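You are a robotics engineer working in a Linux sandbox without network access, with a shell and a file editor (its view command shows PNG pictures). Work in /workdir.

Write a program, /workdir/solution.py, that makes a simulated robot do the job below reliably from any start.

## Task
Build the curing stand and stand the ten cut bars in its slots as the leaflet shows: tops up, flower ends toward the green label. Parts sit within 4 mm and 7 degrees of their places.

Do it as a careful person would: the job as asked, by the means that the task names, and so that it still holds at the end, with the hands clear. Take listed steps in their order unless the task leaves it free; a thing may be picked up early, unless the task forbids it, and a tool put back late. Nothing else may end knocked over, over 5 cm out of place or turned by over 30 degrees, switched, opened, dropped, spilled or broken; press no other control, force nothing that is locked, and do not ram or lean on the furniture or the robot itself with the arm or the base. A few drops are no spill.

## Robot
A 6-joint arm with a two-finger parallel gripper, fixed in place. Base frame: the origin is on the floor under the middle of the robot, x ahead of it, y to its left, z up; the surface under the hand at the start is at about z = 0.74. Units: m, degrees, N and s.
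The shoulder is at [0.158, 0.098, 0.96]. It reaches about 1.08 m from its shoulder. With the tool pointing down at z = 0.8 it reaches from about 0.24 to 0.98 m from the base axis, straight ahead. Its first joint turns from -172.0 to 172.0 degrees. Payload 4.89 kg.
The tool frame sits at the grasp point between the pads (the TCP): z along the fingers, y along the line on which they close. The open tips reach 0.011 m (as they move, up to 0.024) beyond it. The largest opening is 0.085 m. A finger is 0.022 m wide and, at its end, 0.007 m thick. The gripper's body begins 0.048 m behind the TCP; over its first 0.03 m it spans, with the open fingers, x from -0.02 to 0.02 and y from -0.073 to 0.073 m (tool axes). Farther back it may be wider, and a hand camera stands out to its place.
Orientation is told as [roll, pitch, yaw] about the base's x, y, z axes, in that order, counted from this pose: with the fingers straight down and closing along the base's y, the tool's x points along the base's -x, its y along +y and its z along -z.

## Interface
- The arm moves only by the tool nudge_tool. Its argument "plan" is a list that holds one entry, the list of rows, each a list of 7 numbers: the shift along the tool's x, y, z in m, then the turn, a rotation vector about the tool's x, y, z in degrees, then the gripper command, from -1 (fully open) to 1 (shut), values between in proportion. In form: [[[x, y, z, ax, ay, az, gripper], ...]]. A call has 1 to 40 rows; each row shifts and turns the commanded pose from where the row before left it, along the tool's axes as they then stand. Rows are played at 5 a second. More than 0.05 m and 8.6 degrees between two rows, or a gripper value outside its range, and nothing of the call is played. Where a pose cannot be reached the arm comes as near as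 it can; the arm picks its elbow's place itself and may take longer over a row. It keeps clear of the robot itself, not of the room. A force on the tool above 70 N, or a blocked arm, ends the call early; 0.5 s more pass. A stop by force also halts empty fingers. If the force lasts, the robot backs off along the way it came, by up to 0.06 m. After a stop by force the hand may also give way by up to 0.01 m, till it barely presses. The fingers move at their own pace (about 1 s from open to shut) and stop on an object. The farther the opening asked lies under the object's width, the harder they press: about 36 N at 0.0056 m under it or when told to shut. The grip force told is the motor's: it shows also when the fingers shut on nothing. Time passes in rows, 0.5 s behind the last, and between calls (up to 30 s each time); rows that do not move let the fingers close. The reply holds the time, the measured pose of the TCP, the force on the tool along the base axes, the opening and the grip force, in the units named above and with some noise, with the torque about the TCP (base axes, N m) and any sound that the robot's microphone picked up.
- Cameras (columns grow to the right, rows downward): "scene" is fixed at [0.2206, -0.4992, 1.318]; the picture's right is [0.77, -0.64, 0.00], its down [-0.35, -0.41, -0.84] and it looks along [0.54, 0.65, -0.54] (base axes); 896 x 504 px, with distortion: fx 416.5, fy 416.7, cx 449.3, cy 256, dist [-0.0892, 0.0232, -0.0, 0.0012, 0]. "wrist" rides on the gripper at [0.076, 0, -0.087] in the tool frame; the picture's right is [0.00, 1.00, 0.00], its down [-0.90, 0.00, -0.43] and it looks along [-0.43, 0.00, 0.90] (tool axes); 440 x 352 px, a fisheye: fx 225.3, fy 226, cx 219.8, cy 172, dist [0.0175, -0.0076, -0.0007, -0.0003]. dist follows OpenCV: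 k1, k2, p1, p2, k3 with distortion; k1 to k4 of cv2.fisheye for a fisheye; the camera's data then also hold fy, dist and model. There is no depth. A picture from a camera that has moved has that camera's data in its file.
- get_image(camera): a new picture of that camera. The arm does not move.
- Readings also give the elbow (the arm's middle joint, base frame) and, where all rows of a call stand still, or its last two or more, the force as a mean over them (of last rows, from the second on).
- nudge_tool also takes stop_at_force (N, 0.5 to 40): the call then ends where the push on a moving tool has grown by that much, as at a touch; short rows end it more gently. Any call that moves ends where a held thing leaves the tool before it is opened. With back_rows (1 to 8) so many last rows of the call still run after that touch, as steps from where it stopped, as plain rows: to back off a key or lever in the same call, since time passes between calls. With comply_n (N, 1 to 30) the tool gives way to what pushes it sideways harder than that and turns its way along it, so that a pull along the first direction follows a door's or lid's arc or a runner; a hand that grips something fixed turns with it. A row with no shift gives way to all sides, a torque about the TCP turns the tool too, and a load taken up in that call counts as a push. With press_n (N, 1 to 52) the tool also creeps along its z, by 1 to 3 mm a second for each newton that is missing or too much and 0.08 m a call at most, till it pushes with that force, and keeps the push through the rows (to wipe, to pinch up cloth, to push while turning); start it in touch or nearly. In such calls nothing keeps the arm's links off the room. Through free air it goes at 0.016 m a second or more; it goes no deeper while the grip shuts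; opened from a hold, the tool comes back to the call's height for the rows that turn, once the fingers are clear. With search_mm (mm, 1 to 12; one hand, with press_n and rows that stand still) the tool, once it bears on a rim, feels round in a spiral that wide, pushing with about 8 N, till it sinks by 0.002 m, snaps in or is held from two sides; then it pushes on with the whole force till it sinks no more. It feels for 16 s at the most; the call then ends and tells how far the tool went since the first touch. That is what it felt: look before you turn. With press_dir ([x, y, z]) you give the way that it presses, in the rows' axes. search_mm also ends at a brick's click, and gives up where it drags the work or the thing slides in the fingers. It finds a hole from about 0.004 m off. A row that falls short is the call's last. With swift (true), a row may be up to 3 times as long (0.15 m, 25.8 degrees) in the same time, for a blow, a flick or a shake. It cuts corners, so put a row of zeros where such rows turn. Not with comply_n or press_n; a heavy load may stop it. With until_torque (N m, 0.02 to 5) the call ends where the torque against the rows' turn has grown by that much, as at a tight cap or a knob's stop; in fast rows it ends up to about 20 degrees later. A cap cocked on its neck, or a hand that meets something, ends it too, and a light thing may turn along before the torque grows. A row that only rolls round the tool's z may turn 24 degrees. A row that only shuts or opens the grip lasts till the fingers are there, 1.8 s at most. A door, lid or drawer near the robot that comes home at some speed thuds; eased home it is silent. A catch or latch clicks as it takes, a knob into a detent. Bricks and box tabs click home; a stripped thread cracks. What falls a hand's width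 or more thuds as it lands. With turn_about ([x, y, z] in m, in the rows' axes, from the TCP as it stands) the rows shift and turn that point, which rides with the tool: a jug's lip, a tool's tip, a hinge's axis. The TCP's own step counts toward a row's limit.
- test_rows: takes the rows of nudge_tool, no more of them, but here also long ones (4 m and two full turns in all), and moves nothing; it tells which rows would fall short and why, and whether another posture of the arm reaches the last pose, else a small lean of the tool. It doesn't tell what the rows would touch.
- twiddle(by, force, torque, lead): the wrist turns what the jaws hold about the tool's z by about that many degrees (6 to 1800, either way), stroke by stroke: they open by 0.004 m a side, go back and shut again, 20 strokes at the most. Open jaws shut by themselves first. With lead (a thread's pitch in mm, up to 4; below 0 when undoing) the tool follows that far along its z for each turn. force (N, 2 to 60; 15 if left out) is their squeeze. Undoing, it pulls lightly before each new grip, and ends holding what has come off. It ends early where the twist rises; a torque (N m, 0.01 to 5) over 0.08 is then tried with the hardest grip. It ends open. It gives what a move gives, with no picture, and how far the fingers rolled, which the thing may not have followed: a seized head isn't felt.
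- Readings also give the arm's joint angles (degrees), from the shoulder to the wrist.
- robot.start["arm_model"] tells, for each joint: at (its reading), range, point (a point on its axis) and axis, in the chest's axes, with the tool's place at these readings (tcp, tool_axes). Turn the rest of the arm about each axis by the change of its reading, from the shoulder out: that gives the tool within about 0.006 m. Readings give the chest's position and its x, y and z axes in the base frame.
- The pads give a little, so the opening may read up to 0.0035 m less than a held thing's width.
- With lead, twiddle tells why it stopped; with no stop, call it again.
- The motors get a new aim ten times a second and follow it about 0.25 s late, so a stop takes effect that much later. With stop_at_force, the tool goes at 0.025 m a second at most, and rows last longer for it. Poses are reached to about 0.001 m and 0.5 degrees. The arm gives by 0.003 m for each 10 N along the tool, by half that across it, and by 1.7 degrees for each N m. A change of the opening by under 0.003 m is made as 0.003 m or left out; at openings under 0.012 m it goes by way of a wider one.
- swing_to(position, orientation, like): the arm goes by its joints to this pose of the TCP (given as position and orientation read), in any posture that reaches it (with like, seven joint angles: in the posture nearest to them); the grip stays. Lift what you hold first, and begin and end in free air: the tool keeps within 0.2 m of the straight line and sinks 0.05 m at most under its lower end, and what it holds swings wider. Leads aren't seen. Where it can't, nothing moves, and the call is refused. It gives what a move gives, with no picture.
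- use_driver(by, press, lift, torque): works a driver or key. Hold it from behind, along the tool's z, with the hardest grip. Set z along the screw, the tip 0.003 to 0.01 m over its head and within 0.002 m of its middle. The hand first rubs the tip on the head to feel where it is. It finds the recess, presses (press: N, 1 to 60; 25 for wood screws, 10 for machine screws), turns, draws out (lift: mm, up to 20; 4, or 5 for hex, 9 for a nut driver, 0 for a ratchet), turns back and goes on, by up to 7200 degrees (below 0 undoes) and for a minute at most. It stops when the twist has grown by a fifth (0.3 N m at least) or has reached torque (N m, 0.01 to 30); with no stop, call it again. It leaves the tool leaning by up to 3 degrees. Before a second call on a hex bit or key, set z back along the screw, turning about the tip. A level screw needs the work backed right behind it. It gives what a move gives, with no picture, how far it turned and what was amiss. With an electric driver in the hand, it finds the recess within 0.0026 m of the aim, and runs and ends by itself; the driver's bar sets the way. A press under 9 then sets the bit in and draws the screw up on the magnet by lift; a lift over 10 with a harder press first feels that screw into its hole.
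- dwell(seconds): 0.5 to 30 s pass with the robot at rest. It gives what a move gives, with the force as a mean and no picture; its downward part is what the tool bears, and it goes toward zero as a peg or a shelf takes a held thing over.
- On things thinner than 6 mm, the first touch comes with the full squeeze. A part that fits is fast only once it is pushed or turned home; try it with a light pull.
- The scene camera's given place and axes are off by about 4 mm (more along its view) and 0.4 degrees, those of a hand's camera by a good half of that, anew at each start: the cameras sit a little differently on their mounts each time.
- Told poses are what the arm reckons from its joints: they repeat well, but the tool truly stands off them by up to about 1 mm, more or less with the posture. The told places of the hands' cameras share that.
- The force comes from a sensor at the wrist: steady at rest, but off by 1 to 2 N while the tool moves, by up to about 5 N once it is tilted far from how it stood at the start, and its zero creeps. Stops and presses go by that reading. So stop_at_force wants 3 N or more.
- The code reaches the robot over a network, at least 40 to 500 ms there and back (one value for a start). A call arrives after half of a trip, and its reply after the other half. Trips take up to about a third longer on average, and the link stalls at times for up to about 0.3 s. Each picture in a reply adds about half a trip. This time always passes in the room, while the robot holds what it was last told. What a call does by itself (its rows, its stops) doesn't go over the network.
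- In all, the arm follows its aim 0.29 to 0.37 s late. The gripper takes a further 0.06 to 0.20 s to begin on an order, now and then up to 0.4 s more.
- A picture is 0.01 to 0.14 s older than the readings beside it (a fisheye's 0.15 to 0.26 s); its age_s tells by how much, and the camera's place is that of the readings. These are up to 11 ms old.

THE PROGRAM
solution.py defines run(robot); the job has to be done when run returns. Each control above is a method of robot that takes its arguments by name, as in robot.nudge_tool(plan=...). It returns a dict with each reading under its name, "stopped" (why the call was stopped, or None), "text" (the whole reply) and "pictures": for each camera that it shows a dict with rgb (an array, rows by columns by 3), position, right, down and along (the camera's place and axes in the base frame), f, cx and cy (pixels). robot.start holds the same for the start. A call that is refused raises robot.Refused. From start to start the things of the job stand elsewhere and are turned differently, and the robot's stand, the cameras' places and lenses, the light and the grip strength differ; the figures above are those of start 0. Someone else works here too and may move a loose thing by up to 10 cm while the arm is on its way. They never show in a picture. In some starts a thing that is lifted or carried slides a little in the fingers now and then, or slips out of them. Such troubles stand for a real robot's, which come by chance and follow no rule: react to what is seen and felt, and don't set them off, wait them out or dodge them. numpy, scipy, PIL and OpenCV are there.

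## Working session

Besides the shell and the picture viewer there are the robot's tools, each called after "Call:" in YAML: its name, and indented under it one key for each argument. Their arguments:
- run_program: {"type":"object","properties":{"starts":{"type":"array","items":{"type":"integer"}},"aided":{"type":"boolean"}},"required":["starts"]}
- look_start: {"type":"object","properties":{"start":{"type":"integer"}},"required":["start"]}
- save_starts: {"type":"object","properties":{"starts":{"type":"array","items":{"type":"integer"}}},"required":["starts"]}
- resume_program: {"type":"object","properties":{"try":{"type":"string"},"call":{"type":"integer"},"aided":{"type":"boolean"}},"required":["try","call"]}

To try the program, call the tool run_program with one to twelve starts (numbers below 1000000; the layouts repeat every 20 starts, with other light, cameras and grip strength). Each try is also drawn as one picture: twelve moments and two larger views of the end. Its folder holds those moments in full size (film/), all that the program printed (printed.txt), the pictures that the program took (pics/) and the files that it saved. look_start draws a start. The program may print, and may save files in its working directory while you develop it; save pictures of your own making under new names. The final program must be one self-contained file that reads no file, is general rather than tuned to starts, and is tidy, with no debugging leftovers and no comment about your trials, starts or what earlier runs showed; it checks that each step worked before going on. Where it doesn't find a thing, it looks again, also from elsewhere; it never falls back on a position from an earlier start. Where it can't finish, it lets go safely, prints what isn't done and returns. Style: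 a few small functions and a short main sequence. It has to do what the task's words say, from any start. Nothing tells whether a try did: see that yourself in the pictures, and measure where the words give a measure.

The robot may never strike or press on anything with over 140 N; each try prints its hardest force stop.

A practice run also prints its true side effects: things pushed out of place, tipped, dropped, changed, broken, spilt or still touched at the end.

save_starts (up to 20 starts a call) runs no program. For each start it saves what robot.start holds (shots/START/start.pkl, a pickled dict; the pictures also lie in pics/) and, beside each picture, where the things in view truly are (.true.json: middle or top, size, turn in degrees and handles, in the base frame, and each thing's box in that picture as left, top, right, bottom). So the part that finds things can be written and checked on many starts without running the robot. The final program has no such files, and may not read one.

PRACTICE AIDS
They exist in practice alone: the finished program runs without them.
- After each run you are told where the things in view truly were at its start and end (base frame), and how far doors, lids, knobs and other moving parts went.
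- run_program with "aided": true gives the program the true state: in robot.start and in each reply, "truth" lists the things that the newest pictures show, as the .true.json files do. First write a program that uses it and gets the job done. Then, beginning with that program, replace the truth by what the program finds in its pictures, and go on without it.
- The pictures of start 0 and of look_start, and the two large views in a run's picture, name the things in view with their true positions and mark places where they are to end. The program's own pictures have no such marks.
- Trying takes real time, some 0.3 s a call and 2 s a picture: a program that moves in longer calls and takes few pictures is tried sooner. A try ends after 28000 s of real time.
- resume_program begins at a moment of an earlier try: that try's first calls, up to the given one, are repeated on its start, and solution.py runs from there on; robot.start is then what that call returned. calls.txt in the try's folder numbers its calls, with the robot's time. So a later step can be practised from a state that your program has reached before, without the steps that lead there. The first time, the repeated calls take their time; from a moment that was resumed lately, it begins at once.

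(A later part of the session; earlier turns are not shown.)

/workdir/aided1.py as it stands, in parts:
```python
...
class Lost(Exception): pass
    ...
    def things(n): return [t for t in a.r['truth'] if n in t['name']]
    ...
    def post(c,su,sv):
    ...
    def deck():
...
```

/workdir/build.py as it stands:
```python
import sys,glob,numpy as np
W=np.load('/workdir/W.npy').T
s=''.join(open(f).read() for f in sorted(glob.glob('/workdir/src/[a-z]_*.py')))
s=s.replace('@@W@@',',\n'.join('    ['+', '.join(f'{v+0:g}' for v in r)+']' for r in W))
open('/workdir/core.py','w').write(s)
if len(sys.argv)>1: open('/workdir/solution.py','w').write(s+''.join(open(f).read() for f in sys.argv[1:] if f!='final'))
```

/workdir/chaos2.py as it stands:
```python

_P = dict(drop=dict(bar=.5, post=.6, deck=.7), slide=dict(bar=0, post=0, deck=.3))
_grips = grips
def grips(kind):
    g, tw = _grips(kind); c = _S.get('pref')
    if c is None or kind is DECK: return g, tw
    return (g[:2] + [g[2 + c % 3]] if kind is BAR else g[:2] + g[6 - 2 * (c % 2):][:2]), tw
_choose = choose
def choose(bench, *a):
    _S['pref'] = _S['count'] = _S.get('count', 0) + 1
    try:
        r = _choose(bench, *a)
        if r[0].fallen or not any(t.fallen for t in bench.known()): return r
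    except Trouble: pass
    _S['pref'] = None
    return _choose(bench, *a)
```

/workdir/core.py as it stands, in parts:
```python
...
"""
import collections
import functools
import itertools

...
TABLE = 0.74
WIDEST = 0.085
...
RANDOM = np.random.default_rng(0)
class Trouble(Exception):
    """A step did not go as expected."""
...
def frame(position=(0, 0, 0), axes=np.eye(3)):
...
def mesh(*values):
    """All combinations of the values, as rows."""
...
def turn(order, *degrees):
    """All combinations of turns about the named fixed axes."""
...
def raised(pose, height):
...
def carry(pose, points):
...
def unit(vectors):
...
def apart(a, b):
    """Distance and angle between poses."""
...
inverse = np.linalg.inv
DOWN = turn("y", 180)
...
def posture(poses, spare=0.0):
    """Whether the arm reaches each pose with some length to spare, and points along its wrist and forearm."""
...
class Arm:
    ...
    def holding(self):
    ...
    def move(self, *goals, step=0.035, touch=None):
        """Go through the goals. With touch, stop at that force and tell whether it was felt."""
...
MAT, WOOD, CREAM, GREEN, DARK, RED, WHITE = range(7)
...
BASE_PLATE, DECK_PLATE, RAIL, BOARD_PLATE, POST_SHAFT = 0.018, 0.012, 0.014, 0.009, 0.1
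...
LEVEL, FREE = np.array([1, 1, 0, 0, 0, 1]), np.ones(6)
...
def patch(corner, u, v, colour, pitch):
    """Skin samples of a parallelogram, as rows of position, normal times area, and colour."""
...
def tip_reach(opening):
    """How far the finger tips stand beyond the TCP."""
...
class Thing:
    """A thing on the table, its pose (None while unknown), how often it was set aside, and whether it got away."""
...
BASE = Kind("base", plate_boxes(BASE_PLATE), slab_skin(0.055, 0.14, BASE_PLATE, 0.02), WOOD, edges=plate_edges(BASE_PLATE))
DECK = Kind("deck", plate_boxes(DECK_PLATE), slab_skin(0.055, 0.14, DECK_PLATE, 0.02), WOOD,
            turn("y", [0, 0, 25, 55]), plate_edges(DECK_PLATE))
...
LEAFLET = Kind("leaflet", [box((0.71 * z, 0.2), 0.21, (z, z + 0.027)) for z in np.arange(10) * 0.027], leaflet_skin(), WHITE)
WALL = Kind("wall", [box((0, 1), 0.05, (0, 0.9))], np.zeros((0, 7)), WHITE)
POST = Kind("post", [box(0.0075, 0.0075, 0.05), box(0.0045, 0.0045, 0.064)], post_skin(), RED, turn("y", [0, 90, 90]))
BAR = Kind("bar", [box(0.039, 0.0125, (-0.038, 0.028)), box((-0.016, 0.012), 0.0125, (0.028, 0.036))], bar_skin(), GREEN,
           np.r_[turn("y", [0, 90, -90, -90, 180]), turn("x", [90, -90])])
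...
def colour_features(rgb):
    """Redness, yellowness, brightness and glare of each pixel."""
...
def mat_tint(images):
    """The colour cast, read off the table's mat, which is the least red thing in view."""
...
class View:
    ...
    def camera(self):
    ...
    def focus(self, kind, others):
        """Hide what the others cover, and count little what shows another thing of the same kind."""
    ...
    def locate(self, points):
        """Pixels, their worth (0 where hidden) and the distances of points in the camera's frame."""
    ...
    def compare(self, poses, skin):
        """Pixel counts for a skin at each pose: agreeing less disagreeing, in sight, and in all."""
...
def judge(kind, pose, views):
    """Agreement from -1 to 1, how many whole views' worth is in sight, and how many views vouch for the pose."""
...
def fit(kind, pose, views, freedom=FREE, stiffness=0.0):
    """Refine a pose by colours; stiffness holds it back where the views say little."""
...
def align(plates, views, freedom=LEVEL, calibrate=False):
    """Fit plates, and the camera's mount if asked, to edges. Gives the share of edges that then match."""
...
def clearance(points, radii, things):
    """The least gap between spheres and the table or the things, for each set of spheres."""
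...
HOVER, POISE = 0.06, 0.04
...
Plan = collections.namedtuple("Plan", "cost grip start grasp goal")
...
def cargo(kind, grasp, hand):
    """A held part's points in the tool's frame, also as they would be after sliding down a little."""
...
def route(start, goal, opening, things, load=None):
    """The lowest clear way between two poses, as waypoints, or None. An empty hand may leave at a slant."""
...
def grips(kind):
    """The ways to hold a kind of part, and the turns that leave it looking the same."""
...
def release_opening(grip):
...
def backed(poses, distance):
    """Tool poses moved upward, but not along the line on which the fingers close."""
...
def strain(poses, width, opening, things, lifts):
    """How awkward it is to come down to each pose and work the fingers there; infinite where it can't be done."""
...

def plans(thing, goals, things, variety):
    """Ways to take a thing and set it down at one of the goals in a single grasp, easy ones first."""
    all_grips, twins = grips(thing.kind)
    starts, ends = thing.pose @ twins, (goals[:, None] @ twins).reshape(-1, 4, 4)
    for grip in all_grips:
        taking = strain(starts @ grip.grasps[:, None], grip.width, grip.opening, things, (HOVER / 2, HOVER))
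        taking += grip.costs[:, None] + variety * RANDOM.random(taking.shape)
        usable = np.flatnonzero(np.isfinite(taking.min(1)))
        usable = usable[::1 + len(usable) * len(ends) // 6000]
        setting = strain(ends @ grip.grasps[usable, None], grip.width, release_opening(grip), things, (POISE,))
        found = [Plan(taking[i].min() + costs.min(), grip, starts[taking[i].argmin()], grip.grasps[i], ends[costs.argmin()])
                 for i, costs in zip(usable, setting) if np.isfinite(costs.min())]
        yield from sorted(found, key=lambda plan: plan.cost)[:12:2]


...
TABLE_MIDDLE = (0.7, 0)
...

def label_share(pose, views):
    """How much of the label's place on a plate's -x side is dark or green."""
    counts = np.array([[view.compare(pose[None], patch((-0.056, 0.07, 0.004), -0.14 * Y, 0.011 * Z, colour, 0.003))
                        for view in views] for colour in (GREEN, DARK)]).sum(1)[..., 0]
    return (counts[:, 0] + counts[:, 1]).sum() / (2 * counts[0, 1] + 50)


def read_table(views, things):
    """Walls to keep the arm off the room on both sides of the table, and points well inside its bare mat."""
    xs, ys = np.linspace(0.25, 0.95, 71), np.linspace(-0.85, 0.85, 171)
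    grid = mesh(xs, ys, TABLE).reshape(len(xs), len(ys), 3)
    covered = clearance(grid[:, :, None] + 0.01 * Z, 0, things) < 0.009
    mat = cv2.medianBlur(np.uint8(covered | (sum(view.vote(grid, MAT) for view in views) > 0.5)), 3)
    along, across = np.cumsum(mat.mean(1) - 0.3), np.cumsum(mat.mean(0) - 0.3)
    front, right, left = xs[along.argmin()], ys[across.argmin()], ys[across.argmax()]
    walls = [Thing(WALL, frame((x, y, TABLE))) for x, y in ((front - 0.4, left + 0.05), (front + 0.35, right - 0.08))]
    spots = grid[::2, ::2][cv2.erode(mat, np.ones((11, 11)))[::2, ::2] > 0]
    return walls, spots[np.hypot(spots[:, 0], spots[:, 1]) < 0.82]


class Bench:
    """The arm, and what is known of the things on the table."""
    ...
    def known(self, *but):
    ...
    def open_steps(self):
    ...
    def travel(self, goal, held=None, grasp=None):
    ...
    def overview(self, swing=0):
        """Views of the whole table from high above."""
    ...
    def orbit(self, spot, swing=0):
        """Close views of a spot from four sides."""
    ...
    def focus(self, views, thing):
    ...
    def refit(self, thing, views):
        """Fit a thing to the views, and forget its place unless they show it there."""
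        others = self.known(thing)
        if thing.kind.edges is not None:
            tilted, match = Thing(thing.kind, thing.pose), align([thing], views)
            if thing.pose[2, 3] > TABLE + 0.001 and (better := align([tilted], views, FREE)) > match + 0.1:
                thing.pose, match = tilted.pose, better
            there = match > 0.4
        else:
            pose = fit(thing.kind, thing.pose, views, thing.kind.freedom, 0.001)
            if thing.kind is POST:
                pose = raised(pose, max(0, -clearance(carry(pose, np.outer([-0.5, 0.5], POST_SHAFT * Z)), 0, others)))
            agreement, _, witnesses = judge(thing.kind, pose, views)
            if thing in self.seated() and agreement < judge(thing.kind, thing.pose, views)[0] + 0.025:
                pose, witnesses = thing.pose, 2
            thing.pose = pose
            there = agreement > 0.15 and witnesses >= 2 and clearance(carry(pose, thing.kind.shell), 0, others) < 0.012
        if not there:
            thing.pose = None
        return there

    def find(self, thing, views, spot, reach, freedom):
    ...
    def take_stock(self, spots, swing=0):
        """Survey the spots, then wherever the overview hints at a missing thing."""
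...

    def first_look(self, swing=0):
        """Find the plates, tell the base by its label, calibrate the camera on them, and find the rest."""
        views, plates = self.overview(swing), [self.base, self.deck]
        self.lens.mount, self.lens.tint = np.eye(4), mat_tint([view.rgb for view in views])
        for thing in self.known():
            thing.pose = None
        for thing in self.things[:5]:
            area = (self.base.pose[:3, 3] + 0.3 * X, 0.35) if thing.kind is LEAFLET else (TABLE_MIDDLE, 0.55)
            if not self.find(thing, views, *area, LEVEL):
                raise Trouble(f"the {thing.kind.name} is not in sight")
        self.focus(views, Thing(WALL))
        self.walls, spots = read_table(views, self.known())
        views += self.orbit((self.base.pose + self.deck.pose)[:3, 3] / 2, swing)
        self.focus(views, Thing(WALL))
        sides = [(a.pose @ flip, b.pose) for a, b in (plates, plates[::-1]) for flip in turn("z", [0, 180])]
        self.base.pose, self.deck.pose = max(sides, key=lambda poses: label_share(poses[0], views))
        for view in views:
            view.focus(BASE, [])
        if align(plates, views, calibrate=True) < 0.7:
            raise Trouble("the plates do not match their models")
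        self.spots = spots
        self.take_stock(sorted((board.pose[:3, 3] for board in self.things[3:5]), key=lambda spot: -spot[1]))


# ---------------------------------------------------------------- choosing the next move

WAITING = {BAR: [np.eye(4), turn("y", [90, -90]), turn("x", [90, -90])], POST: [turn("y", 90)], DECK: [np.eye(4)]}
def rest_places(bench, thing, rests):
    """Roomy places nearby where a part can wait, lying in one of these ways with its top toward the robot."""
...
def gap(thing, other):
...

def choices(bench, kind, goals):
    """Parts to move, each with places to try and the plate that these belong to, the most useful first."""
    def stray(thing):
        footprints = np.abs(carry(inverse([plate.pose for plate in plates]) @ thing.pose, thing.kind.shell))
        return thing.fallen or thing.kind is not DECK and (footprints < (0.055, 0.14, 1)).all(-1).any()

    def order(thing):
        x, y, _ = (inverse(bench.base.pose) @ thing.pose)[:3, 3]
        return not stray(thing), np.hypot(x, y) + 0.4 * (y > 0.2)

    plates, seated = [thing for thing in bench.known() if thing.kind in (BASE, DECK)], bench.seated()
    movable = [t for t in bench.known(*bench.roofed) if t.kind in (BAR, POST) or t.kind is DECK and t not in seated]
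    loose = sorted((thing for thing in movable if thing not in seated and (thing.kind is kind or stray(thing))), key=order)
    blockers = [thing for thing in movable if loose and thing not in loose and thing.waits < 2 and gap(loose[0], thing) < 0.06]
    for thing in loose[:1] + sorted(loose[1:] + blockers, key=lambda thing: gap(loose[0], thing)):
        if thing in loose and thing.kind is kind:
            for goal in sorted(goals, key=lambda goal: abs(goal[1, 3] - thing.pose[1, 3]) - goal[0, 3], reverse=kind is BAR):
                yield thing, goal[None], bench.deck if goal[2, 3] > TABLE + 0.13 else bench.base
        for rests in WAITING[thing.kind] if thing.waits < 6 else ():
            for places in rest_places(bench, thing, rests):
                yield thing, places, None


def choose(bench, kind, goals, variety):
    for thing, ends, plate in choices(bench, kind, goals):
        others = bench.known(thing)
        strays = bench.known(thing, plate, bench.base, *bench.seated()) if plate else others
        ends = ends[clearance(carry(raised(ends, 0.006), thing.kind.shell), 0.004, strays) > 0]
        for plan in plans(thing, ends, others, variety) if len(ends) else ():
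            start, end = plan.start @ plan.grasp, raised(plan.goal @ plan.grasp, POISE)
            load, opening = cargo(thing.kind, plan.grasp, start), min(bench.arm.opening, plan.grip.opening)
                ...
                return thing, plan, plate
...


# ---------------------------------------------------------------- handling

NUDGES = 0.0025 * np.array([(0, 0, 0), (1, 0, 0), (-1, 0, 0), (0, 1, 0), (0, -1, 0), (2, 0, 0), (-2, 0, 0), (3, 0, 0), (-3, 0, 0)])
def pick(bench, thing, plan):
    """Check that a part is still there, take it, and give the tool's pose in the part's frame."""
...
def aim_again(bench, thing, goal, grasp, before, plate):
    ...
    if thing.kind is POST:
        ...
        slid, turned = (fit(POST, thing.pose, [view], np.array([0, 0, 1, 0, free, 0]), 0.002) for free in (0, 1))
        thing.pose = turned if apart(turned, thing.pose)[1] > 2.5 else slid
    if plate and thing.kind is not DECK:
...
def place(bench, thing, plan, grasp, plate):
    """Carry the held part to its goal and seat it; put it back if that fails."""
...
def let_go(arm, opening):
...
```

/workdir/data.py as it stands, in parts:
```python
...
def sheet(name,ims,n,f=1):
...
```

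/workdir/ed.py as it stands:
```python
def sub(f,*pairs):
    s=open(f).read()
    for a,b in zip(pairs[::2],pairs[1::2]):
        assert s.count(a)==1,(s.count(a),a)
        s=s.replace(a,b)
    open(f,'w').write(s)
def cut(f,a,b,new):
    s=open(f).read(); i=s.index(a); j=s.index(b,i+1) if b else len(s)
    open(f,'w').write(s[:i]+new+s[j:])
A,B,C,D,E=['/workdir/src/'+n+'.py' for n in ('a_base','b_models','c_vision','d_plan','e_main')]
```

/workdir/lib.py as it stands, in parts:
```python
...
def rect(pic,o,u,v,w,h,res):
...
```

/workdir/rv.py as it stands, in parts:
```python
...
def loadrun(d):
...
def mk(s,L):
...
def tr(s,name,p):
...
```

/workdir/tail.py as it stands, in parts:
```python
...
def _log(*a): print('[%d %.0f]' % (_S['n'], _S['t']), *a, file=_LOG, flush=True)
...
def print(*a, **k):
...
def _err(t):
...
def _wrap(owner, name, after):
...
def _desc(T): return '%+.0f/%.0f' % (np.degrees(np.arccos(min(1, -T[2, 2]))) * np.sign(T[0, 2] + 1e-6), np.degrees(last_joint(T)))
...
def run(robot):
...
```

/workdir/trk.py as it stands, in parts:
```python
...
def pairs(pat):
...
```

View /workdir/v/a.png

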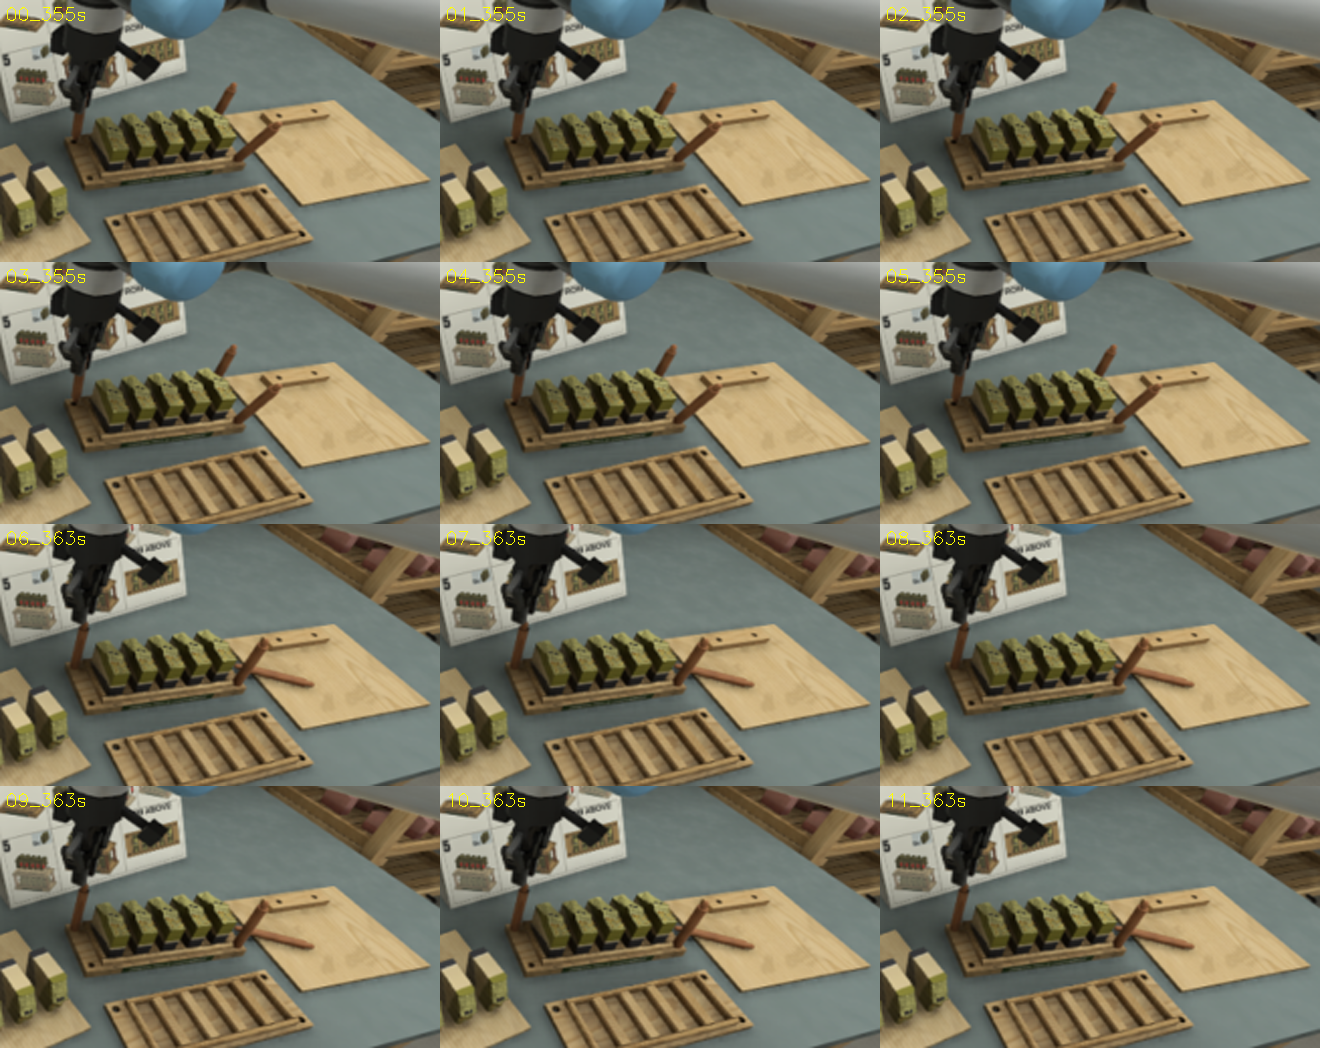

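```bash
cd /workdir && cat > /tmp/t.py <<'E'
import sys; sys.path.insert(0,'/workdir')
from trk import *
out=[]
for pat in ('013*','015*','016*','017*'):
  for name,a,b,L in pairs(pat):
    kn,pose,f=b['track']
    if kn!='post': continue
    vb,T=mk(b,L); p=vb.camera@pose; u=tr(b,'post',p[:3,3])
    pa=mk(a,L)[0].camera@pose
    vb.focus(POST,[t for t in T if t.pose is not None and np.linalg.norm(t.pose[:3,3]-pa[:3,3])>.005])
    s,t=(fit(POST,p,[vb],np.array([0,0,1,0,k,0]),.002) for k in (0,1))
    r=apart(t,p)[1]; tt=min(u['tilt']%90,-u['tilt']%90)
    out.append('%s r%.0f/t%d g%.2f'%(name[9:]+':%d'%b['n'],r,tt,judge(POST,t,[vb])[0]-judge(POST,s,[vb])[0]) if r>2 or tt>1 else '.')
print(' | '.join(out))
E
./py /tmp/t.py | sed 's/\. | /./g'; cat > /tmp/t2.py <<'E'
import sys; sys.path.insert(0,'/workdir')
from rv import *
import lib
ims=[]
for d in ['013_start8','015_start0','015_start11','015_start2','015_start64','016_start1','016_start3','016_start5','016_start6','017_start4','017_start7']:
    S,L=loadrun(d); ns=sorted(S)[:10]; V=[mk(S[n],L)[0] for n in ns]; T=mk(S[ns[-1]],L)[1][:5]; L.mount=np.eye(4)
    P=sorted([t.pose for t in T[:2]],key=lambda p:-p[0,3]); res=[]
    for v in V: v.focus(WALL,T)
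    ls=[round(float(label_share(p@f,V)),2) for p in P for f in turn('z',[0,180])]
    for v in V: v.focus(BASE,[])
    for a,b in (P,P[::-1]):
        L.mount=np.eye(4); pl=[Thing(BASE,a),Thing(DECK,b)]; res.append(round(align(pl,V,calibrate=True),2))
    print(d,ls,res)
    row=[]
    for p in P:
      for f in turn('z',[0,180]):
        q=p@f; c=carry(q,np.array([[-.055,0,.01]]))[0]
        k=max(range(10),key=lambda k:-(V[k].camera[:3,3]-c)@q[:3,0]/np.linalg.norm(V[k].camera[:3,3]-c)**2*(V[k].locate(np.float32(carry(inverse(V[k].camera),c[None])))[1][0]>0))
        row.append(lib.rect(S[ns[k]]['pic'],c,-q[:3,1],-Z,.24,.04,.0008))
    ims.append(np.hstack(row))
data.sheet('a',ims,1,1)
E
./py /tmp/t2.py
```

```text
0:113 r2/t0 g0.03 | ...................5:141 r3/t1 g0.03 | .......2:330 r6/t1 g0.00 | 2:374 r0/t3 g-0.00 | 2:415 r1/t2 g0.00 | .....4:152 r2/t1 g-0.00 | ..7:234 r2/t0 g0.01 | ...
013_start8 [0.33, 0.05, 0.09, 0.07] [np.float64(0.97), np.float64(0.63)]
015_start0 [0.47, 0.0, 0.04, 0.13] [np.float64(0.96), np.float64(0.66)]
015_start11 [0.47, 0.0, 0.03, 0.16] [np.float64(0.95), np.float64(0.64)]
015_start2 [0.41, 0.0, 0.07, 0.27] [np.float64(0.87), np.float64(0.56)]
015_start64 [0.47, 0.0, 0.09, 0.05] [np.float64(0.97), np.float64(0.66)]
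016_start1 [0.36, 0.0, 0.09, 0.16] [np.float64(0.95), np.float64(0.64)]
016_start3 [0.27, 0.11, 0.04, 0.08] [np.float64(0.96), np.float64(0.62)]
016_start5 [0.29, 0.13, 0.16, 0.09] [np.float64(0.97), np.float64(0.64)]
016_start6 [0.43, 0.02, 0.18, 0.08] [np.float64(0.96), np.float64(0.6)]
017_start4 [0.37, 0.0, 0.05, 0.01] [np.float64(0.96), np.float64(0.66)]
017_start7 [0.33, 0.0, 0.02, 0.35] [np.float64(0.94), np.float64(0.63)]
```

View /workdir/v/a.png

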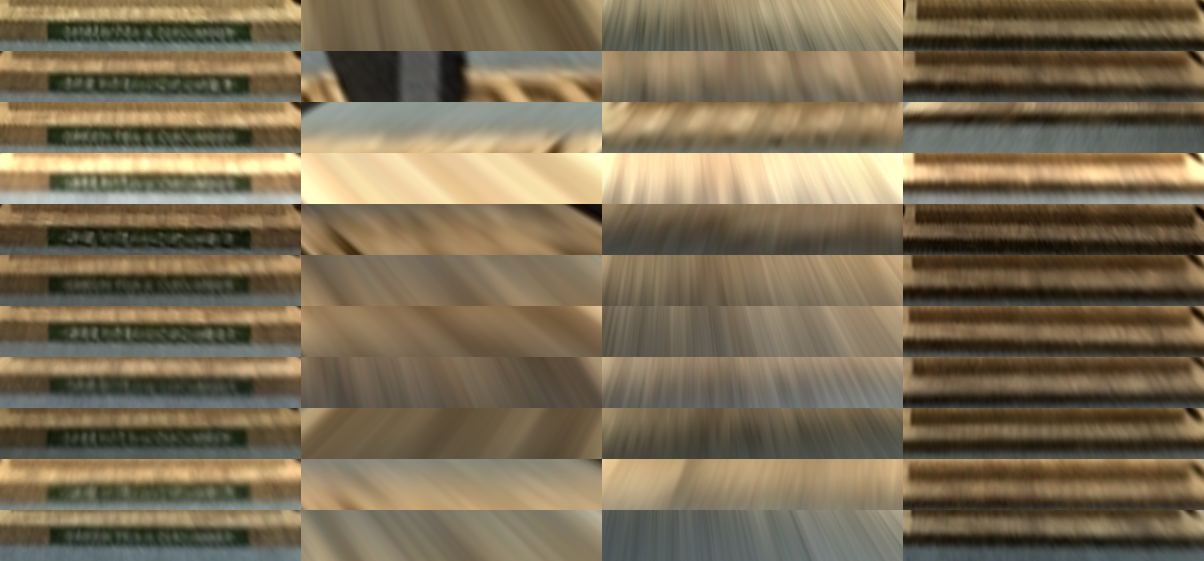

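```bash
cd /workdir && cat > /tmp/e.py <<'E'
import sys; sys.path.insert(0,'/workdir')
from ed import *
sub(A,'import collections\n','import collections\nimport contextlib\n')
cut(E,'def label_share','def read_table','''def label_contrast(pose, views):
    """How much more of the middle of the base's -x side is dark or green than of its ends."""
    def share(*spans):
        skin = [patch((-0.056, y, 0.004), -length * Y, 0.011 * Z, colour, 0.003) for y, length in spans for colour in (GREEN, DARK)]
        net, shown, _ = np.sum([view.compare(pose[None], np.concatenate(skin)) for view in views], axis=(0, 2))
        return (net + shown) / (shown + 50)

    return share((0.07, 0.14)) - share((0.137, 0.05), (-0.087, 0.05))


''')
cut(E,'    def first_look(','# ---------------------------------------------------------------- choosing','''    def calibrate(self, views):
        """Tell the base from the deck by its height, and its front by the label; fit the camera's mount to both."""
        for poses in itertools.permutations([self.base.pose, self.deck.pose]):
            self.lens.mount, self.base.pose, self.deck.pose = np.eye(4), *poses
            for view in views:
                view.focus(BASE, [])
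            if align([self.base, self.deck], views, calibrate=True) > 0.75:
                self.focus(views, self.base)
                self.base.pose = max(self.base.pose @ turn("z", [0, 180]), key=lambda pose: label_contrast(pose, views))
                return
        raise Trouble("the plates do not match their models")

    def first_look(self, swing=0):
        """Find the large things and the table's edges, calibrate, and find the rest."""
        views = self.overview(swing)
        self.lens.mount, self.lens.tint = np.eye(4), mat_tint([view.rgb for view in views])
        for thing in self.known():
            thing.pose = None
        for thing in self.things[:5]:
            area = (self.base.pose[:3, 3] + 0.3 * X, 0.35) if thing.kind is LEAFLET else (TABLE_MIDDLE, 0.55)
            if not self.find(thing, views, *area, LEVEL):
                raise Trouble(f"the {thing.kind.name} is not in sight")
        self.focus(views, Thing(WALL))
        self.walls, spots = read_table(views, self.known())
        self.calibrate(views + self.orbit((self.base.pose + self.deck.pose)[:3, 3] / 2, swing))
        self.spots = spots
        self.take_stock(sorted((board.pose[:3, 3] for board in self.things[3:5]), key=lambda spot: -spot[1]))


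''')
sub(E,'''                pose = raised(pose, max(0, -clearance(carry(pose, np.outer([-0.5, 0.5], POST_SHAFT * Z)), 0, others)))
''','''                shaft = carry(pose, np.outer(np.linspace(-0.5, 0.5, 21), POST_SHAFT * Z))
                pose = raised(pose, -min(clearance(shaft, 0.008 * np.hypot(*pose[:2, 2]), others), 0.004))
''','apart(turned, thing.pose)[1] > 2.5','apart(turned, thing.pose)[1] > 8')
cut(E,'def choices(','# ---------------------------------------------------------------- handling','''def candidates(bench, kind):
    """The parts worth moving: one that has gone astray or else the next one due, then the others by how near it they are."""
    def stray(thing):
        footprints = np.abs(carry(inverse([plate.pose for plate in plates]) @ thing.pose, thing.kind.shell))
        return thing.fallen or thing.kind is not DECK and (footprints < (0.055, 0.14, 1)).all(-1).any()

    def order(thing):
        x, y, _ = (inverse(bench.base.pose) @ thing.pose)[:3, 3]
        return not stray(thing), np.hypot(x, y) + 0.4 * (y > 0.2)

    plates, seated = [thing for thing in bench.known() if thing.kind in (BASE, DECK)], bench.seated()
    movable = [t for t in bench.known(*bench.roofed) if t.kind in (BAR, POST) or t.kind is DECK and t not in seated]
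    loose = sorted((thing for thing in movable if thing not in seated and (thing.kind is kind or stray(thing))), key=order)
    blockers = [thing for thing in movable if loose and thing not in loose and thing.waits < 2 and gap(loose[0], thing) < 0.06]
    return loose[:1] + sorted(loose[1:] + blockers, key=lambda thing: gap(loose[0], thing))


def destinations(bench, thing, goals):
    """Sets of places to try for a part, each with the plate that it belongs to: the goals first, then places to wait."""
    for goal in sorted(goals, key=lambda goal: abs(goal[1, 3] - thing.pose[1, 3]) - goal[0, 3], reverse=thing.kind is BAR):
        yield goal[None], bench.deck if goal[2, 3] > TABLE + 0.13 else bench.base
    for rests in WAITING[thing.kind] if thing.waits < 6 else ():
        for places in rest_places(bench, thing, rests):
            yield places, None


def plan_transfer(bench, thing, goals, variety):
    """The first plan for a part that has clear routes, and the plate on which it ends; or None."""
    others = bench.known(thing)
    takings = functools.cache(lambda index: ways_to_take(thing, grips(thing.kind)[0][index], others, variety))
    for ends, plate in destinations(bench, thing, goals):
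        strays = bench.known(thing, plate, bench.base, *bench.seated()) if plate else others
        ends = ends[clearance(carry(raised(ends, 0.006), thing.kind.shell), 0.004, strays) > 0]
        for plan in plans(thing.kind, takings, ends, others) if len(ends) else ():
            start, end = plan.start @ plan.grasp, raised(plan.goal @ plan.grasp, POISE)
            load, opening = cargo(thing.kind, plan.grasp, start), min(bench.arm.opening, plan.grip.opening)
            if route(start, end, plan.grip.width, others, load) and route(bench.arm.aim, backed(start, HOVER), opening, bench.known()):
                return plan, plate
    return None


def plan_shove(bench, post):
    """Tool poses that push one end of a lying post along and aside with the backs of the fingers; or None."""
    strokes = []
    for end, side, slant in itertools.product((1, -1), (1, -1), (0.6, 0.35, 0.15, 0)):
        ahead = unit(-end * post.pose[:3, 2] * (1, 1, 0))
        aside = side * np.cross(Z, ahead)
        tip = post.pose[:3, 3] + 0.064 * end * post.pose[:3, 2] + 0.007 * aside - 0.002 * Z
        points = tip + np.array([-0.021 * ahead, -0.006 * ahead, 0.04 * (ahead + slant * aside)])
        hands = frame(axes=np.c_[np.cross(ahead, Z), ahead, Z]) @ turn("zxy", [0, 180], [0, 20, -20], [0, 15, -15]) @ DOWN
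        strokes += [(frame(points) @ hand @ frame(-tip_reach(NEARLY_SHUT) * Z), slant) for hand in hands]
    ways, slants = map(np.array, zip(*strokes))
    costs = strain(ways, NEARLY_SHUT, NEARLY_SHUT, bench.known(post), (HOVER / 2, HOVER)).max(1) - 3 * slants
    return ways[costs.argmin()] if np.isfinite(costs.min()) else None


''')
cut(D,'def plans(','','''def ways_to_take(thing, grip, things, variety):
    """Each grasp of a grip that can be used on a thing where it is: its cost, the thing's pose that it is meant for, itself."""
    starts = thing.pose @ grips(thing.kind)[1]
    costs = strain(starts @ grip.grasps[:, None], grip.width, grip.opening, things, (HOVER / 2, HOVER))
    costs += grip.costs[:, None] + variety * RANDOM.random(costs.shape)
    return [(row.min(), starts[row.argmin()], grasp) for row, grasp in zip(costs, grip.grasps) if np.isfinite(row.min())]


def plans(kind, takings, goals, things):
    """Ways to take a thing and set it down at one of the goals in a single grasp, easy ones first."""
    all_grips, twins = grips(kind)
    ends = (goals[:, None] @ twins).reshape(-1, 4, 4)
    for index, grip in enumerate(all_grips):
        found, ways = [], takings(index)
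        for cost, start, grasp in ways[::1 + len(ways) * len(ends) // 6000]:
            costs = strain(ends @ grasp, grip.width, release_opening(grip), things, (POISE,))
            if np.isfinite(costs.min()):
                found.append(Plan(cost + costs.min(), grip, start, grasp, ends[costs.argmin()]))
        yield from sorted(found, key=lambda plan: plan.cost)[:12:2]
''')
E
echo
```

```text
(no output)
```

```bash
cd /workdir && python3 - <<'E'
s=open('/tmp/e.py').read()
s=s[:s.index("cut(D,'def plans(','','''def ways_to_take")]
s=s.replace("    takings = functools.cache(lambda index: ways_to_take(thing, grips(thing.kind)[0][index], others, variety))\n","").replace("plans(thing.kind, takings, ends, others)","plans(thing, ends, others, variety)")
s+='''
sub(A,'WIDEST = 0.085','WIDEST, NEARLY_SHUT = 0.085, 0.002')
cut(E,'NUDGES =','def pick(',"""NUDGES = 0.0025 * np.array(sorted(mesh(range(-3, 4), range(-2, 3), 0), key=lambda step: np.hypot(step[0], 1.6 * step[1]))[:19])


""")
sub(E,'NUDGES[:9 if plate else 1])','NUDGES if plate else NUDGES[:1])')
cut(E,'def let_go(','def run(',"""def let_go(arm, opening):
    arm.grip(opening)
    ways = frame(np.outer([0.055, 0.04, 0.02, 0], Z)) @ arm.aim
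    arm.move(ways[np.argmax(posture(ways, 0.004)[0])], step=0.015)


def transfer(bench, thing, plan, plate):
    \\"\\"\\"Pick and place a part. If that fails, leave it resting on something and forget where it is.\\"\\"\\"
    arm = bench.arm
    try:
        place(bench, thing, plan, pick(bench, thing, plan), plate)
    except Trouble:
        thing.pose, thing.fallen = None, True
        if arm.holding():
            with contextlib.suppress(Trouble):
                arm.move(raised(arm.aim, TABLE - arm.aim[2, 3]), step=0.003, touch=4)
        let_go(arm, max(plan.grip.opening, round(min(arm.width + 0.004, WIDEST), 3)))
        raise
    thing.waits, thing.fallen = thing.waits + (not plate), False
    let_go(arm, release_opening(plan.grip))


def shove(bench, post, way):
    post.waits += 1
    bench.arm.grip(NEARLY_SHUT)
    bench.travel(raised(way[0], HOVER))
    bench.arm.move(*way, step=0.002, touch=5)
    post.pose = None
    let_go(bench.arm, NEARLY_SHUT)
    bench.take_stock([way[-1, :3, 3]])


def advance(bench, setbacks):
    \\"\\"\\"Make the next move toward the first open step, and inspect the stand when that step is complete.\\"\\"\\"
    _, kind, goals = bench.open_steps()[0]
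    for thing in candidates(bench, kind):
        due = thing.kind is kind and thing not in bench.seated()
        if found := plan_transfer(bench, thing, goals if due else [], 0.3 * setbacks):
            transfer(bench, thing, *found)
            if len(goals) == 1 and thing in bench.seated():
                bench.take_stock([bench.base.pose[:3, 3]])
            return
        if thing.kind is POST and abs(thing.pose[2, 2]) < 0.5 and thing.waits < 4 and (way := plan_shove(bench, thing)) is not None:
            return shove(bench, thing, way)
    raise Trouble(f"no {kind.name} can be taken")


""")
sub(A,"""        reply = self.robot.nudge_tool(plan=[[[*map(float, row), grip] for row in rows]], **options)
""","""        try:
            reply = self.robot.nudge_tool(plan=[[[*map(float, row), grip] for row in rows]], **options)
        except self.robot.Refused as refusal:
            raise Trouble(f"the move was refused: {refusal}") from refusal
""")
sub(E,'except (Trouble, robot.Refused) as trouble','except Trouble as trouble')
cut('/workdir/tail.py',"_wrap(None, 'choose'","_wrap(None, 'pick'","""_wrap(None, 'plan_transfer', lambda r, dt, b, t, *a: _log('choose %.0fs' % dt, (_err(t), r[0].grip.opening if r[0].grip.opening < WIDEST else r[0].grip.width, _desc(r[0].start @ r[0].grasp), _desc(r[0].goal @ r[0].grasp), np.round(r[0].goal[:3, 3], 3).tolist(), r[1] and r[1].kind.name)) if r else _log('NOPLAN %.0fs' % dt, _err(t)))
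_wrap(None, 'plan_shove', lambda r, dt, b, t: _log('SHOVE', r is not None and np.int32(r[:, :3, 3] * 1e3).tolist()))
""")
sub('/workdir/sm.py',"'FOUND'","'FOUND','NOPLAN','SHOVE'")
sub('/workdir/plantest.py',"def desc(T)","""def choose(b,kind,goals,v):
    for t in candidates(b,kind):
        if f:=plan_transfer(b,t,goals if t.kind is kind and t not in b.seated() else [],v): return (t,*f)
        if t.kind is POST and abs(t.pose[2,2])<.5 and plan_shove(b,t) is not None: raise Trouble('shove')
    raise Trouble('stuck')
def desc(T)""")
sub('/workdir/droptest.py',"except Trouble: break","except Trouble as e: s+=str(e)+' '; break")
'''
open('/tmp/e.py','w').write(s)
E
python3 /tmp/e.py && python3 build.py && cat > /tmp/t2.py <<'E'
import sys; sys.path.insert(0,'/workdir')
from rv import *
for d in ['013_start8','015_start0','015_start11','015_start2','015_start64','016_start1','016_start3','016_start5','016_start6','017_start4','017_start7']:
    S,L=loadrun(d); ns=sorted(S)[:10]; V=[mk(S[n],L)[0] for n in ns]; T=mk(S[ns[-1]],L)[1]
    b=Bench.__new__(Bench); b.things=T; b.base,b.deck=T[:2]; b.walls=[]; b.lens=L; b.calibrate(V); b.focus(V,Thing(WALL))
    print(d[9:],np.round(b.base.pose[0,[0,3]],2),[round(float(label_contrast(p@f,V)),2) for p in (b.base.pose,b.deck.pose) for f in turn('z',[0,180])],end='; ')
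for d,n in (('017_start2',523),('017_start2',864),('017_start4',219)):
    S,L=loadrun(d); T=mk(S[min(k for k in list(S)+[max(S)] if k>=n or k==max(S))],L)[1] if n!=523 else mk(S[min(k for k in S if k>n)],L)[1]
    b.things=T; b.base,b.deck=T[:2]; p=min(T[5:9],key=lambda t:t.pose[2,3]); w=plan_shove(b,p); print('\n',np.round(p.pose[:3,2:].T,3).tolist(),w is not None and np.round(w[:,:3,3],3).tolist())
E
./py /tmp/t2.py; timeout 400 ./py droptest.py 118 162 227 229 1006 1008 1036
```

```text
8 [1.   0.63] [0.19, 0.03, 0.05, 0.03]; 0 [0.98 0.81] [0.31, 0.0, 0.03, 0.03]; 11 [1.   0.83] [0.25, 0.0, 0.01, 0.01]; 2 [1.   0.67] [0.17, 0.0, -0.0, 0.03]; 64 [1.   0.79] [0.28, 0.0, 0.04, 0.02]; 1 [1.   0.68] [0.16, 0.0, 0.05, 0.06]; 3 [0.99 0.65] [0.22, 0.05, 0.02, 0.02]; 5 [-1.    0.63] [0.04, -0.01, 0.08, 0.09]; 6 [0.99 0.66] [0.22, 0.02, 0.14, 0.03]; 4 [1.   0.79] [0.2, 0.0, 0.02, 0.02]; 7 [1.   0.68] [0.18, 0.0, 0.02, 0.08]; 
 [[0.01, 0.999, 0.034], [0.606, 0.105, 0.749]] [[0.594, 0.19, 0.772], [0.594, 0.175, 0.772], [0.579, 0.129, 0.772]]

 [[0.018, 1.0, -0.017], [0.607, 0.105, 0.748]] [[0.598, 0.02, 0.771], [0.599, 0.035, 0.771], [0.586, 0.082, 0.771]]

 [[-0.193, 0.981, 0.004], [0.939, 0.204, 0.751]] False
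ok   118 post x0.76 [ -21 -157    8] up[ 0.1 -1.  -0. ]: P16 1s
FAIL 162 post x0.67 [ -2 161   7] up[ 0.  1. -0.]: shove 9s
ok   227 post x0.68 [  89 -159   13] up[ 0.   1.  -0.1]: P16 2s
ok   229 post x0.76 [-36 163   7] up[ 0. -1. -0.]: P16 1s
FAIL 1006 post x0.66 [77 48  7] up[-0.  1.  0.]: shove 19s
FAIL 1008 post x0.63 [ 89 -30   7] up[ 0.  1. -0.]: shove 20s
FAIL 1036 post x0.79 [71 39 10] up[ 0.4  0.9 -0. ]: shove 15s
3 of 7
```

```bash
cd /workdir && cat > /tmp/e.py <<'E'
import sys; sys.path.insert(0,'/workdir')
from ed import *
cut(E,'def label_contrast','def read_table','''def label_contrast(pose, views):
    """How much greener the middle of the base's -x side is than its ends, weighted by how well it is seen."""
    side, contrast = mesh(-0.056, np.linspace(-0.135, 0.135, 55), 0.009), 0
    for view in views:
        pixels, worth, distance = view.locate(np.float32(carry(inverse(view.camera) @ pose, side)))
        weights = worth * max(-0.056 - (inverse(pose) @ view.camera)[0, 3], 0) / distance ** 3 + 1e-9
        redness = cv2.remap(colour_features(view.rgb), pixels[None], None, cv2.INTER_LINEAR)[0, :, 0]
        contrast += weights * (redness - np.average(redness, weights=weights)) @ (np.abs(side[:, 1]) > 0.08)
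    return contrast


''')
E
python3 /tmp/e.py && python3 build.py && sed -i '/^for d,n in/,$d' /tmp/t2.py && ./py /tmp/t2.py
```

```text
8 [1.   0.63] [26.91, 0.02, 0.03, 2.14]; 0 [0.98 0.81] [35.21, -0.0, 0.05, 1.8]; 11 [1.   0.83] [37.25, -0.0, -0.08, 1.65]; 2 [1.   0.67] [22.6, -0.0, -0.11, 0.67]; 64 [1.   0.79] [33.85, -0.0, 0.04, 1.68]; 1 [1.   0.68] [28.1, 0.0, 0.02, 0.82]; 3 [0.99 0.65] [27.49, 0.0, 0.03, 1.15]; 5 [1.   0.63] [21.36, 0.01, 0.08, 0.73]; 6 [0.99 0.66] [26.86, 0.04, 0.04, 1.52]; 4 [1.   0.79] [25.8, -0.0, 0.3, 0.69]; 7 [1.   0.68] [28.97, 0.0, 0.03, 2.42]; 
```

```bash
cd /workdir && echo "
_P = dict(drop=dict(bar=.12, post=.8, deck=.9), slide=dict(bar=.1, post=.2, deck=.1))" > chaos2.py && python3 build.py tail.py chaos.py chaos2.py && cat > odd.sh <<'E'
#!/bin/bash
# only the unusual lines of the summary
/workdir/py /workdir/sm.py $1 | sed 's/<FOUND/<F/g; s/!\([0-9]*\) test drop//; s/DROP at/D/' | grep -E '==|<|!|\*|dz.*dz|dz-?[4-9]|dz1[0-9]| (78|74|67) .* w[67]' | grep -vE '^[0-9]+ deck 78 [^<]*dz-?[0-2]\.[0-9]$' | cut -c1-${2:-190}
E
chmod +x odd.sh
```

```text
(no output)
```

Call:
run_program:
  starts: [9,10,12]
  aided: true

```text
start 9: the program ran to its end; ended at 931 s after 417 calls; force stops 0; side effects: none; picture: runs/020_start9/film.png
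truly, at the start (base frame, m): curing stand base middle [0.757, -0.001, 0.756], turned -94.0 degrees; upper deck middle [0.583, 0.02, 0.753], turned -84.0 degrees; cut soap bar middle [0.658, 0.429, 0.788], turned -86.0 degrees; cut soap bar middle [0.662, 0.379, 0.788], turned -86.0 degrees; cut soap bar middle [0.666, 0.329, 0.788], turned -86.0 degrees; cut soap bar middle [0.669, 0.279, 0.788], turned -86.0 degrees; cut soap bar middle [0.673, 0.229, 0.788], turned -86.0 degrees; stand post middle [0.77, 0.377, 0.815], turned -86.0 degrees; stand post middle [0.776, 0.297, 0.815], turned -86.0 degrees; cut soap bar middle [0.637, -0.195, 0.788], turned -90.0 degrees; cut soap bar middle [0.637, -0.245, 0.788], turned -90.0 degrees; cut soap bar middle [0.637, -0.295, 0.788], turned -90.0 degrees; cut soap bar middle [0.637, -0.345, 0.788], turned -90.0 degrees; cut soap bar middle [0.637, -0.395, 0.788], turned -90.0 degrees; stand post middle [0.745, -0.255, 0.815], turned -90.0 degrees; stand post middle [0.745, -0.335, 0.815], turned -90.0 degrees
truly, at the end (base frame, m): curing stand base middle [0.756, -0.002, 0.756], turned -94.0 degrees; upper deck middle [0.583, 0.02, 0.753], turned -84.0 degrees; cut soap bar middle [0.658, 0.428, 0.788], turned -86.0 degrees; cut soap bar middle [0.662, 0.378, 0.788], turned -86.0 degrees; cut soap bar middle [0.666, 0.329, 0.788], turned -86.0 degrees; cut soap bar middle [0.669, 0.279, 0.788], turned -86.0 degrees; cut soap bar middle [0.673, 0.229, 0.788], turned -86.0 degrees; stand post middle [1.016, 0.483, 0.748], turned -165.0 degrees; stand post middle [0.806, 0.123, 0.808], turned -62.0 degrees; cut soap bar middle [0.761, 0.087, 0.796], turned -94.0 degrees; cut soap bar middle [0.759, 0.042, 0.796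], turned -94.0 degrees; cut soap bar middle [0.755, -0.003, 0.796], turned -94.0 degrees; cut soap bar middle [0.753, -0.048, 0.796], turned -93.0 degrees; cut soap bar middle [0.75, -0.093, 0.796], turned -93.0 degrees; stand post middle [0.79, -0.133, 0.808], turned -40.0 degrees; stand post middle [0.707, -0.127, 0.808], turned -110.0 degrees
Looking again: test drop
Looking again: test drop
Looking again: test drop
Looking again: no post can be taken
Looking again: no post can be taken
Looking again: the hand can't get to where it would see
Looking again: the hand can't get to where it would see
Looking again: the hand can't get to where it would see
Not done: posts (1 missing), upper deck (1 missing), upper bars (5 missing)

start 10: the program ran to its end; ended at 729 s after 357 calls; force stops 0; side effects: none; picture: runs/020_start10/film.png
truly, at the start (base frame, m): curing stand base middle [0.636, -0.027, 0.756], turned -91.0 degrees; upper deck middle [0.499, -0.024, 0.753], turned -89.0 degrees; cut soap bar middle [0.557, 0.368, 0.788], turned -88.0 degrees; cut soap bar middle [0.558, 0.318, 0.788], turned -88.0 degrees; cut soap bar middle [0.56, 0.268, 0.788], turned -88.0 degrees; cut soap bar middle [0.562, 0.218, 0.788], turned -88.0 degrees; cut soap bar middle [0.563, 0.168, 0.788], turned -88.0 degrees; stand post middle [0.667, 0.311, 0.815], turned -88.0 degrees; stand post middle [0.669, 0.231, 0.815], turned -88.0 degrees; cut soap bar middle [0.566, -0.238, 0.788], turned -95.0 degrees; cut soap bar middle [0.561, -0.287, 0.788], turned -95.0 degrees; cut soap bar middle [0.557, -0.337, 0.788], turned -95.0 degrees; cut soap bar middle [0.552, -0.387, 0.788], turned -95.0 degrees; cut soap bar middle [0.548, -0.437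, 0.788], turned -95.0 degrees; stand post middle [0.668, -0.307, 0.815], turned -95.0 degrees; stand post middle [0.661, -0.387, 0.815], turned -95.0 degrees
truly, at the end (base frame, m): curing stand base middle [0.637, -0.025, 0.756], turned -90.0 degrees; upper deck middle [0.637, -0.025, 0.871], turned -89.0 degrees; cut soap bar middle [0.637, 0.021, 0.908], turned -89.0 degrees; cut soap bar middle [0.637, -0.024, 0.908], turned -89.0 degrees; cut soap bar middle [0.639, -0.07, 0.908], turned -89.0 degrees; cut soap bar middle [0.64, -0.115, 0.908], turned -89.0 degrees; cut soap bar middle [0.638, -0.114, 0.796], turned -90.0 degrees; stand post middle [0.594, 0.103, 0.808], turned -137.0 degrees; stand post middle [0.678, 0.104, 0.808], turned 42.0 degrees; cut soap bar middle [0.636, 0.065, 0.796], turned -89.0 degrees; cut soap bar middle [0.638, 0.021, 0.796], turned -90.0 degrees; cut soap bar middle [0.637, -0.025, 0.796], turned -89.0 degrees; cut soap bar middle [0.636, -0.07, 0.796], turned -89.0 degrees; cut soap bar middle [0.637, 0.065, 0.908], turned -89.0 degrees; stand post middle [0.68, -0.152, 0.808], turned 45.0 degrees; stand post middle [0.596, -0.153, 0.808], turned -121.0 degrees
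Looking again: test drop
Looking again: test drop
Looking again: test drop
Looking again: test drop
Looking again: test drop
The stand is built and holds all ten bars.

start 12: the program ran to its end; ended at 699 s after 347 calls; force stops 0; side effects: none; picture: runs/020_start12/film.png
truly, at the start (base frame, m): curing stand base middle [0.704, 0.058, 0.756], turned -86.0 degrees; upper deck middle [0.528, 0.07, 0.753], turned -92.0 degrees; cut soap bar middle [0.625, 0.471, 0.788], turned -96.0 degrees; cut soap bar middle [0.62, 0.422, 0.788], turned -96.0 degrees; cut soap bar middle [0.615, 0.372, 0.788], turned -96.0 degrees; cut soap bar middle [0.609, 0.322, 0.788], turned -96.0 degrees; cut soap bar middle [0.604, 0.273, 0.788], turned -96.0 degrees; stand post middle [0.726, 0.4, 0.815], turned -96.0 degrees; stand post middle [0.718, 0.321, 0.815], turned -96.0 degrees; cut soap bar middle [0.593, -0.139, 0.788], turned -92.0 degrees; cut soap bar middle [0.592, -0.189, 0.788], turned -92.0 degrees; cut soap bar middle [0.59, -0.239, 0.788], turned -92.0 degrees; cut soap bar middle [0.588, -0.289, 0.788], turned -92.0 degrees; cut soap bar middle [0.586, -0.339, 0.788], turned -92.0 degrees; stand post middle [0.699, -0.203, 0.815], turned -92.0 degrees; stand post middle [0.696, -0.283, 0.815], turned -92.0 degrees
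truly, at the end (base frame, m): curing stand base middle [0.704, 0.059, 0.756], turned -86.0 degrees; upper deck middle [0.705, 0.059, 0.871], turned -86.0 degrees; cut soap bar middle [0.699, 0.15, 0.908], turned -86.0 degrees; cut soap bar middle [0.701, 0.105, 0.908], turned -86.0 degrees; cut soap bar middle [0.704, 0.06, 0.908], turned -86.0 degrees; cut soap bar middle [0.706, 0.015, 0.908], turned -86.0 degrees; cut soap bar middle [0.71, -0.03, 0.908], turned -86.0 degrees; stand post middle [0.654, 0.184, 0.808], turned 48.0 degrees; stand post middle [0.738, 0.189, 0.808], turned 85.0 degrees; cut soap bar middle [0.698, 0.149, 0.796], turned -86.0 degrees; cut soap bar middle [0.701, 0.104, 0.796], turned -86.0 degrees; cut soap bar middle [0.703, 0.059, 0.796], turned -86.0 degrees; cut soap bar middle [0.706, 0.015, 0.796], turned -86.0 degrees; cut soap bar middle [0.709, -0.03, 0.796], turned -86.0 degrees; stand post middle [0.754, -0.066, 0.808], turned 155.0 degrees; stand post middle [0.67, -0.072, 0.808], turned 94.0 degrees
Looking again: test drop
Looking again: test drop
Looking again: test drop
Looking again: test drop
Looking again: test drop
The stand is built and holds all ten bars.
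```

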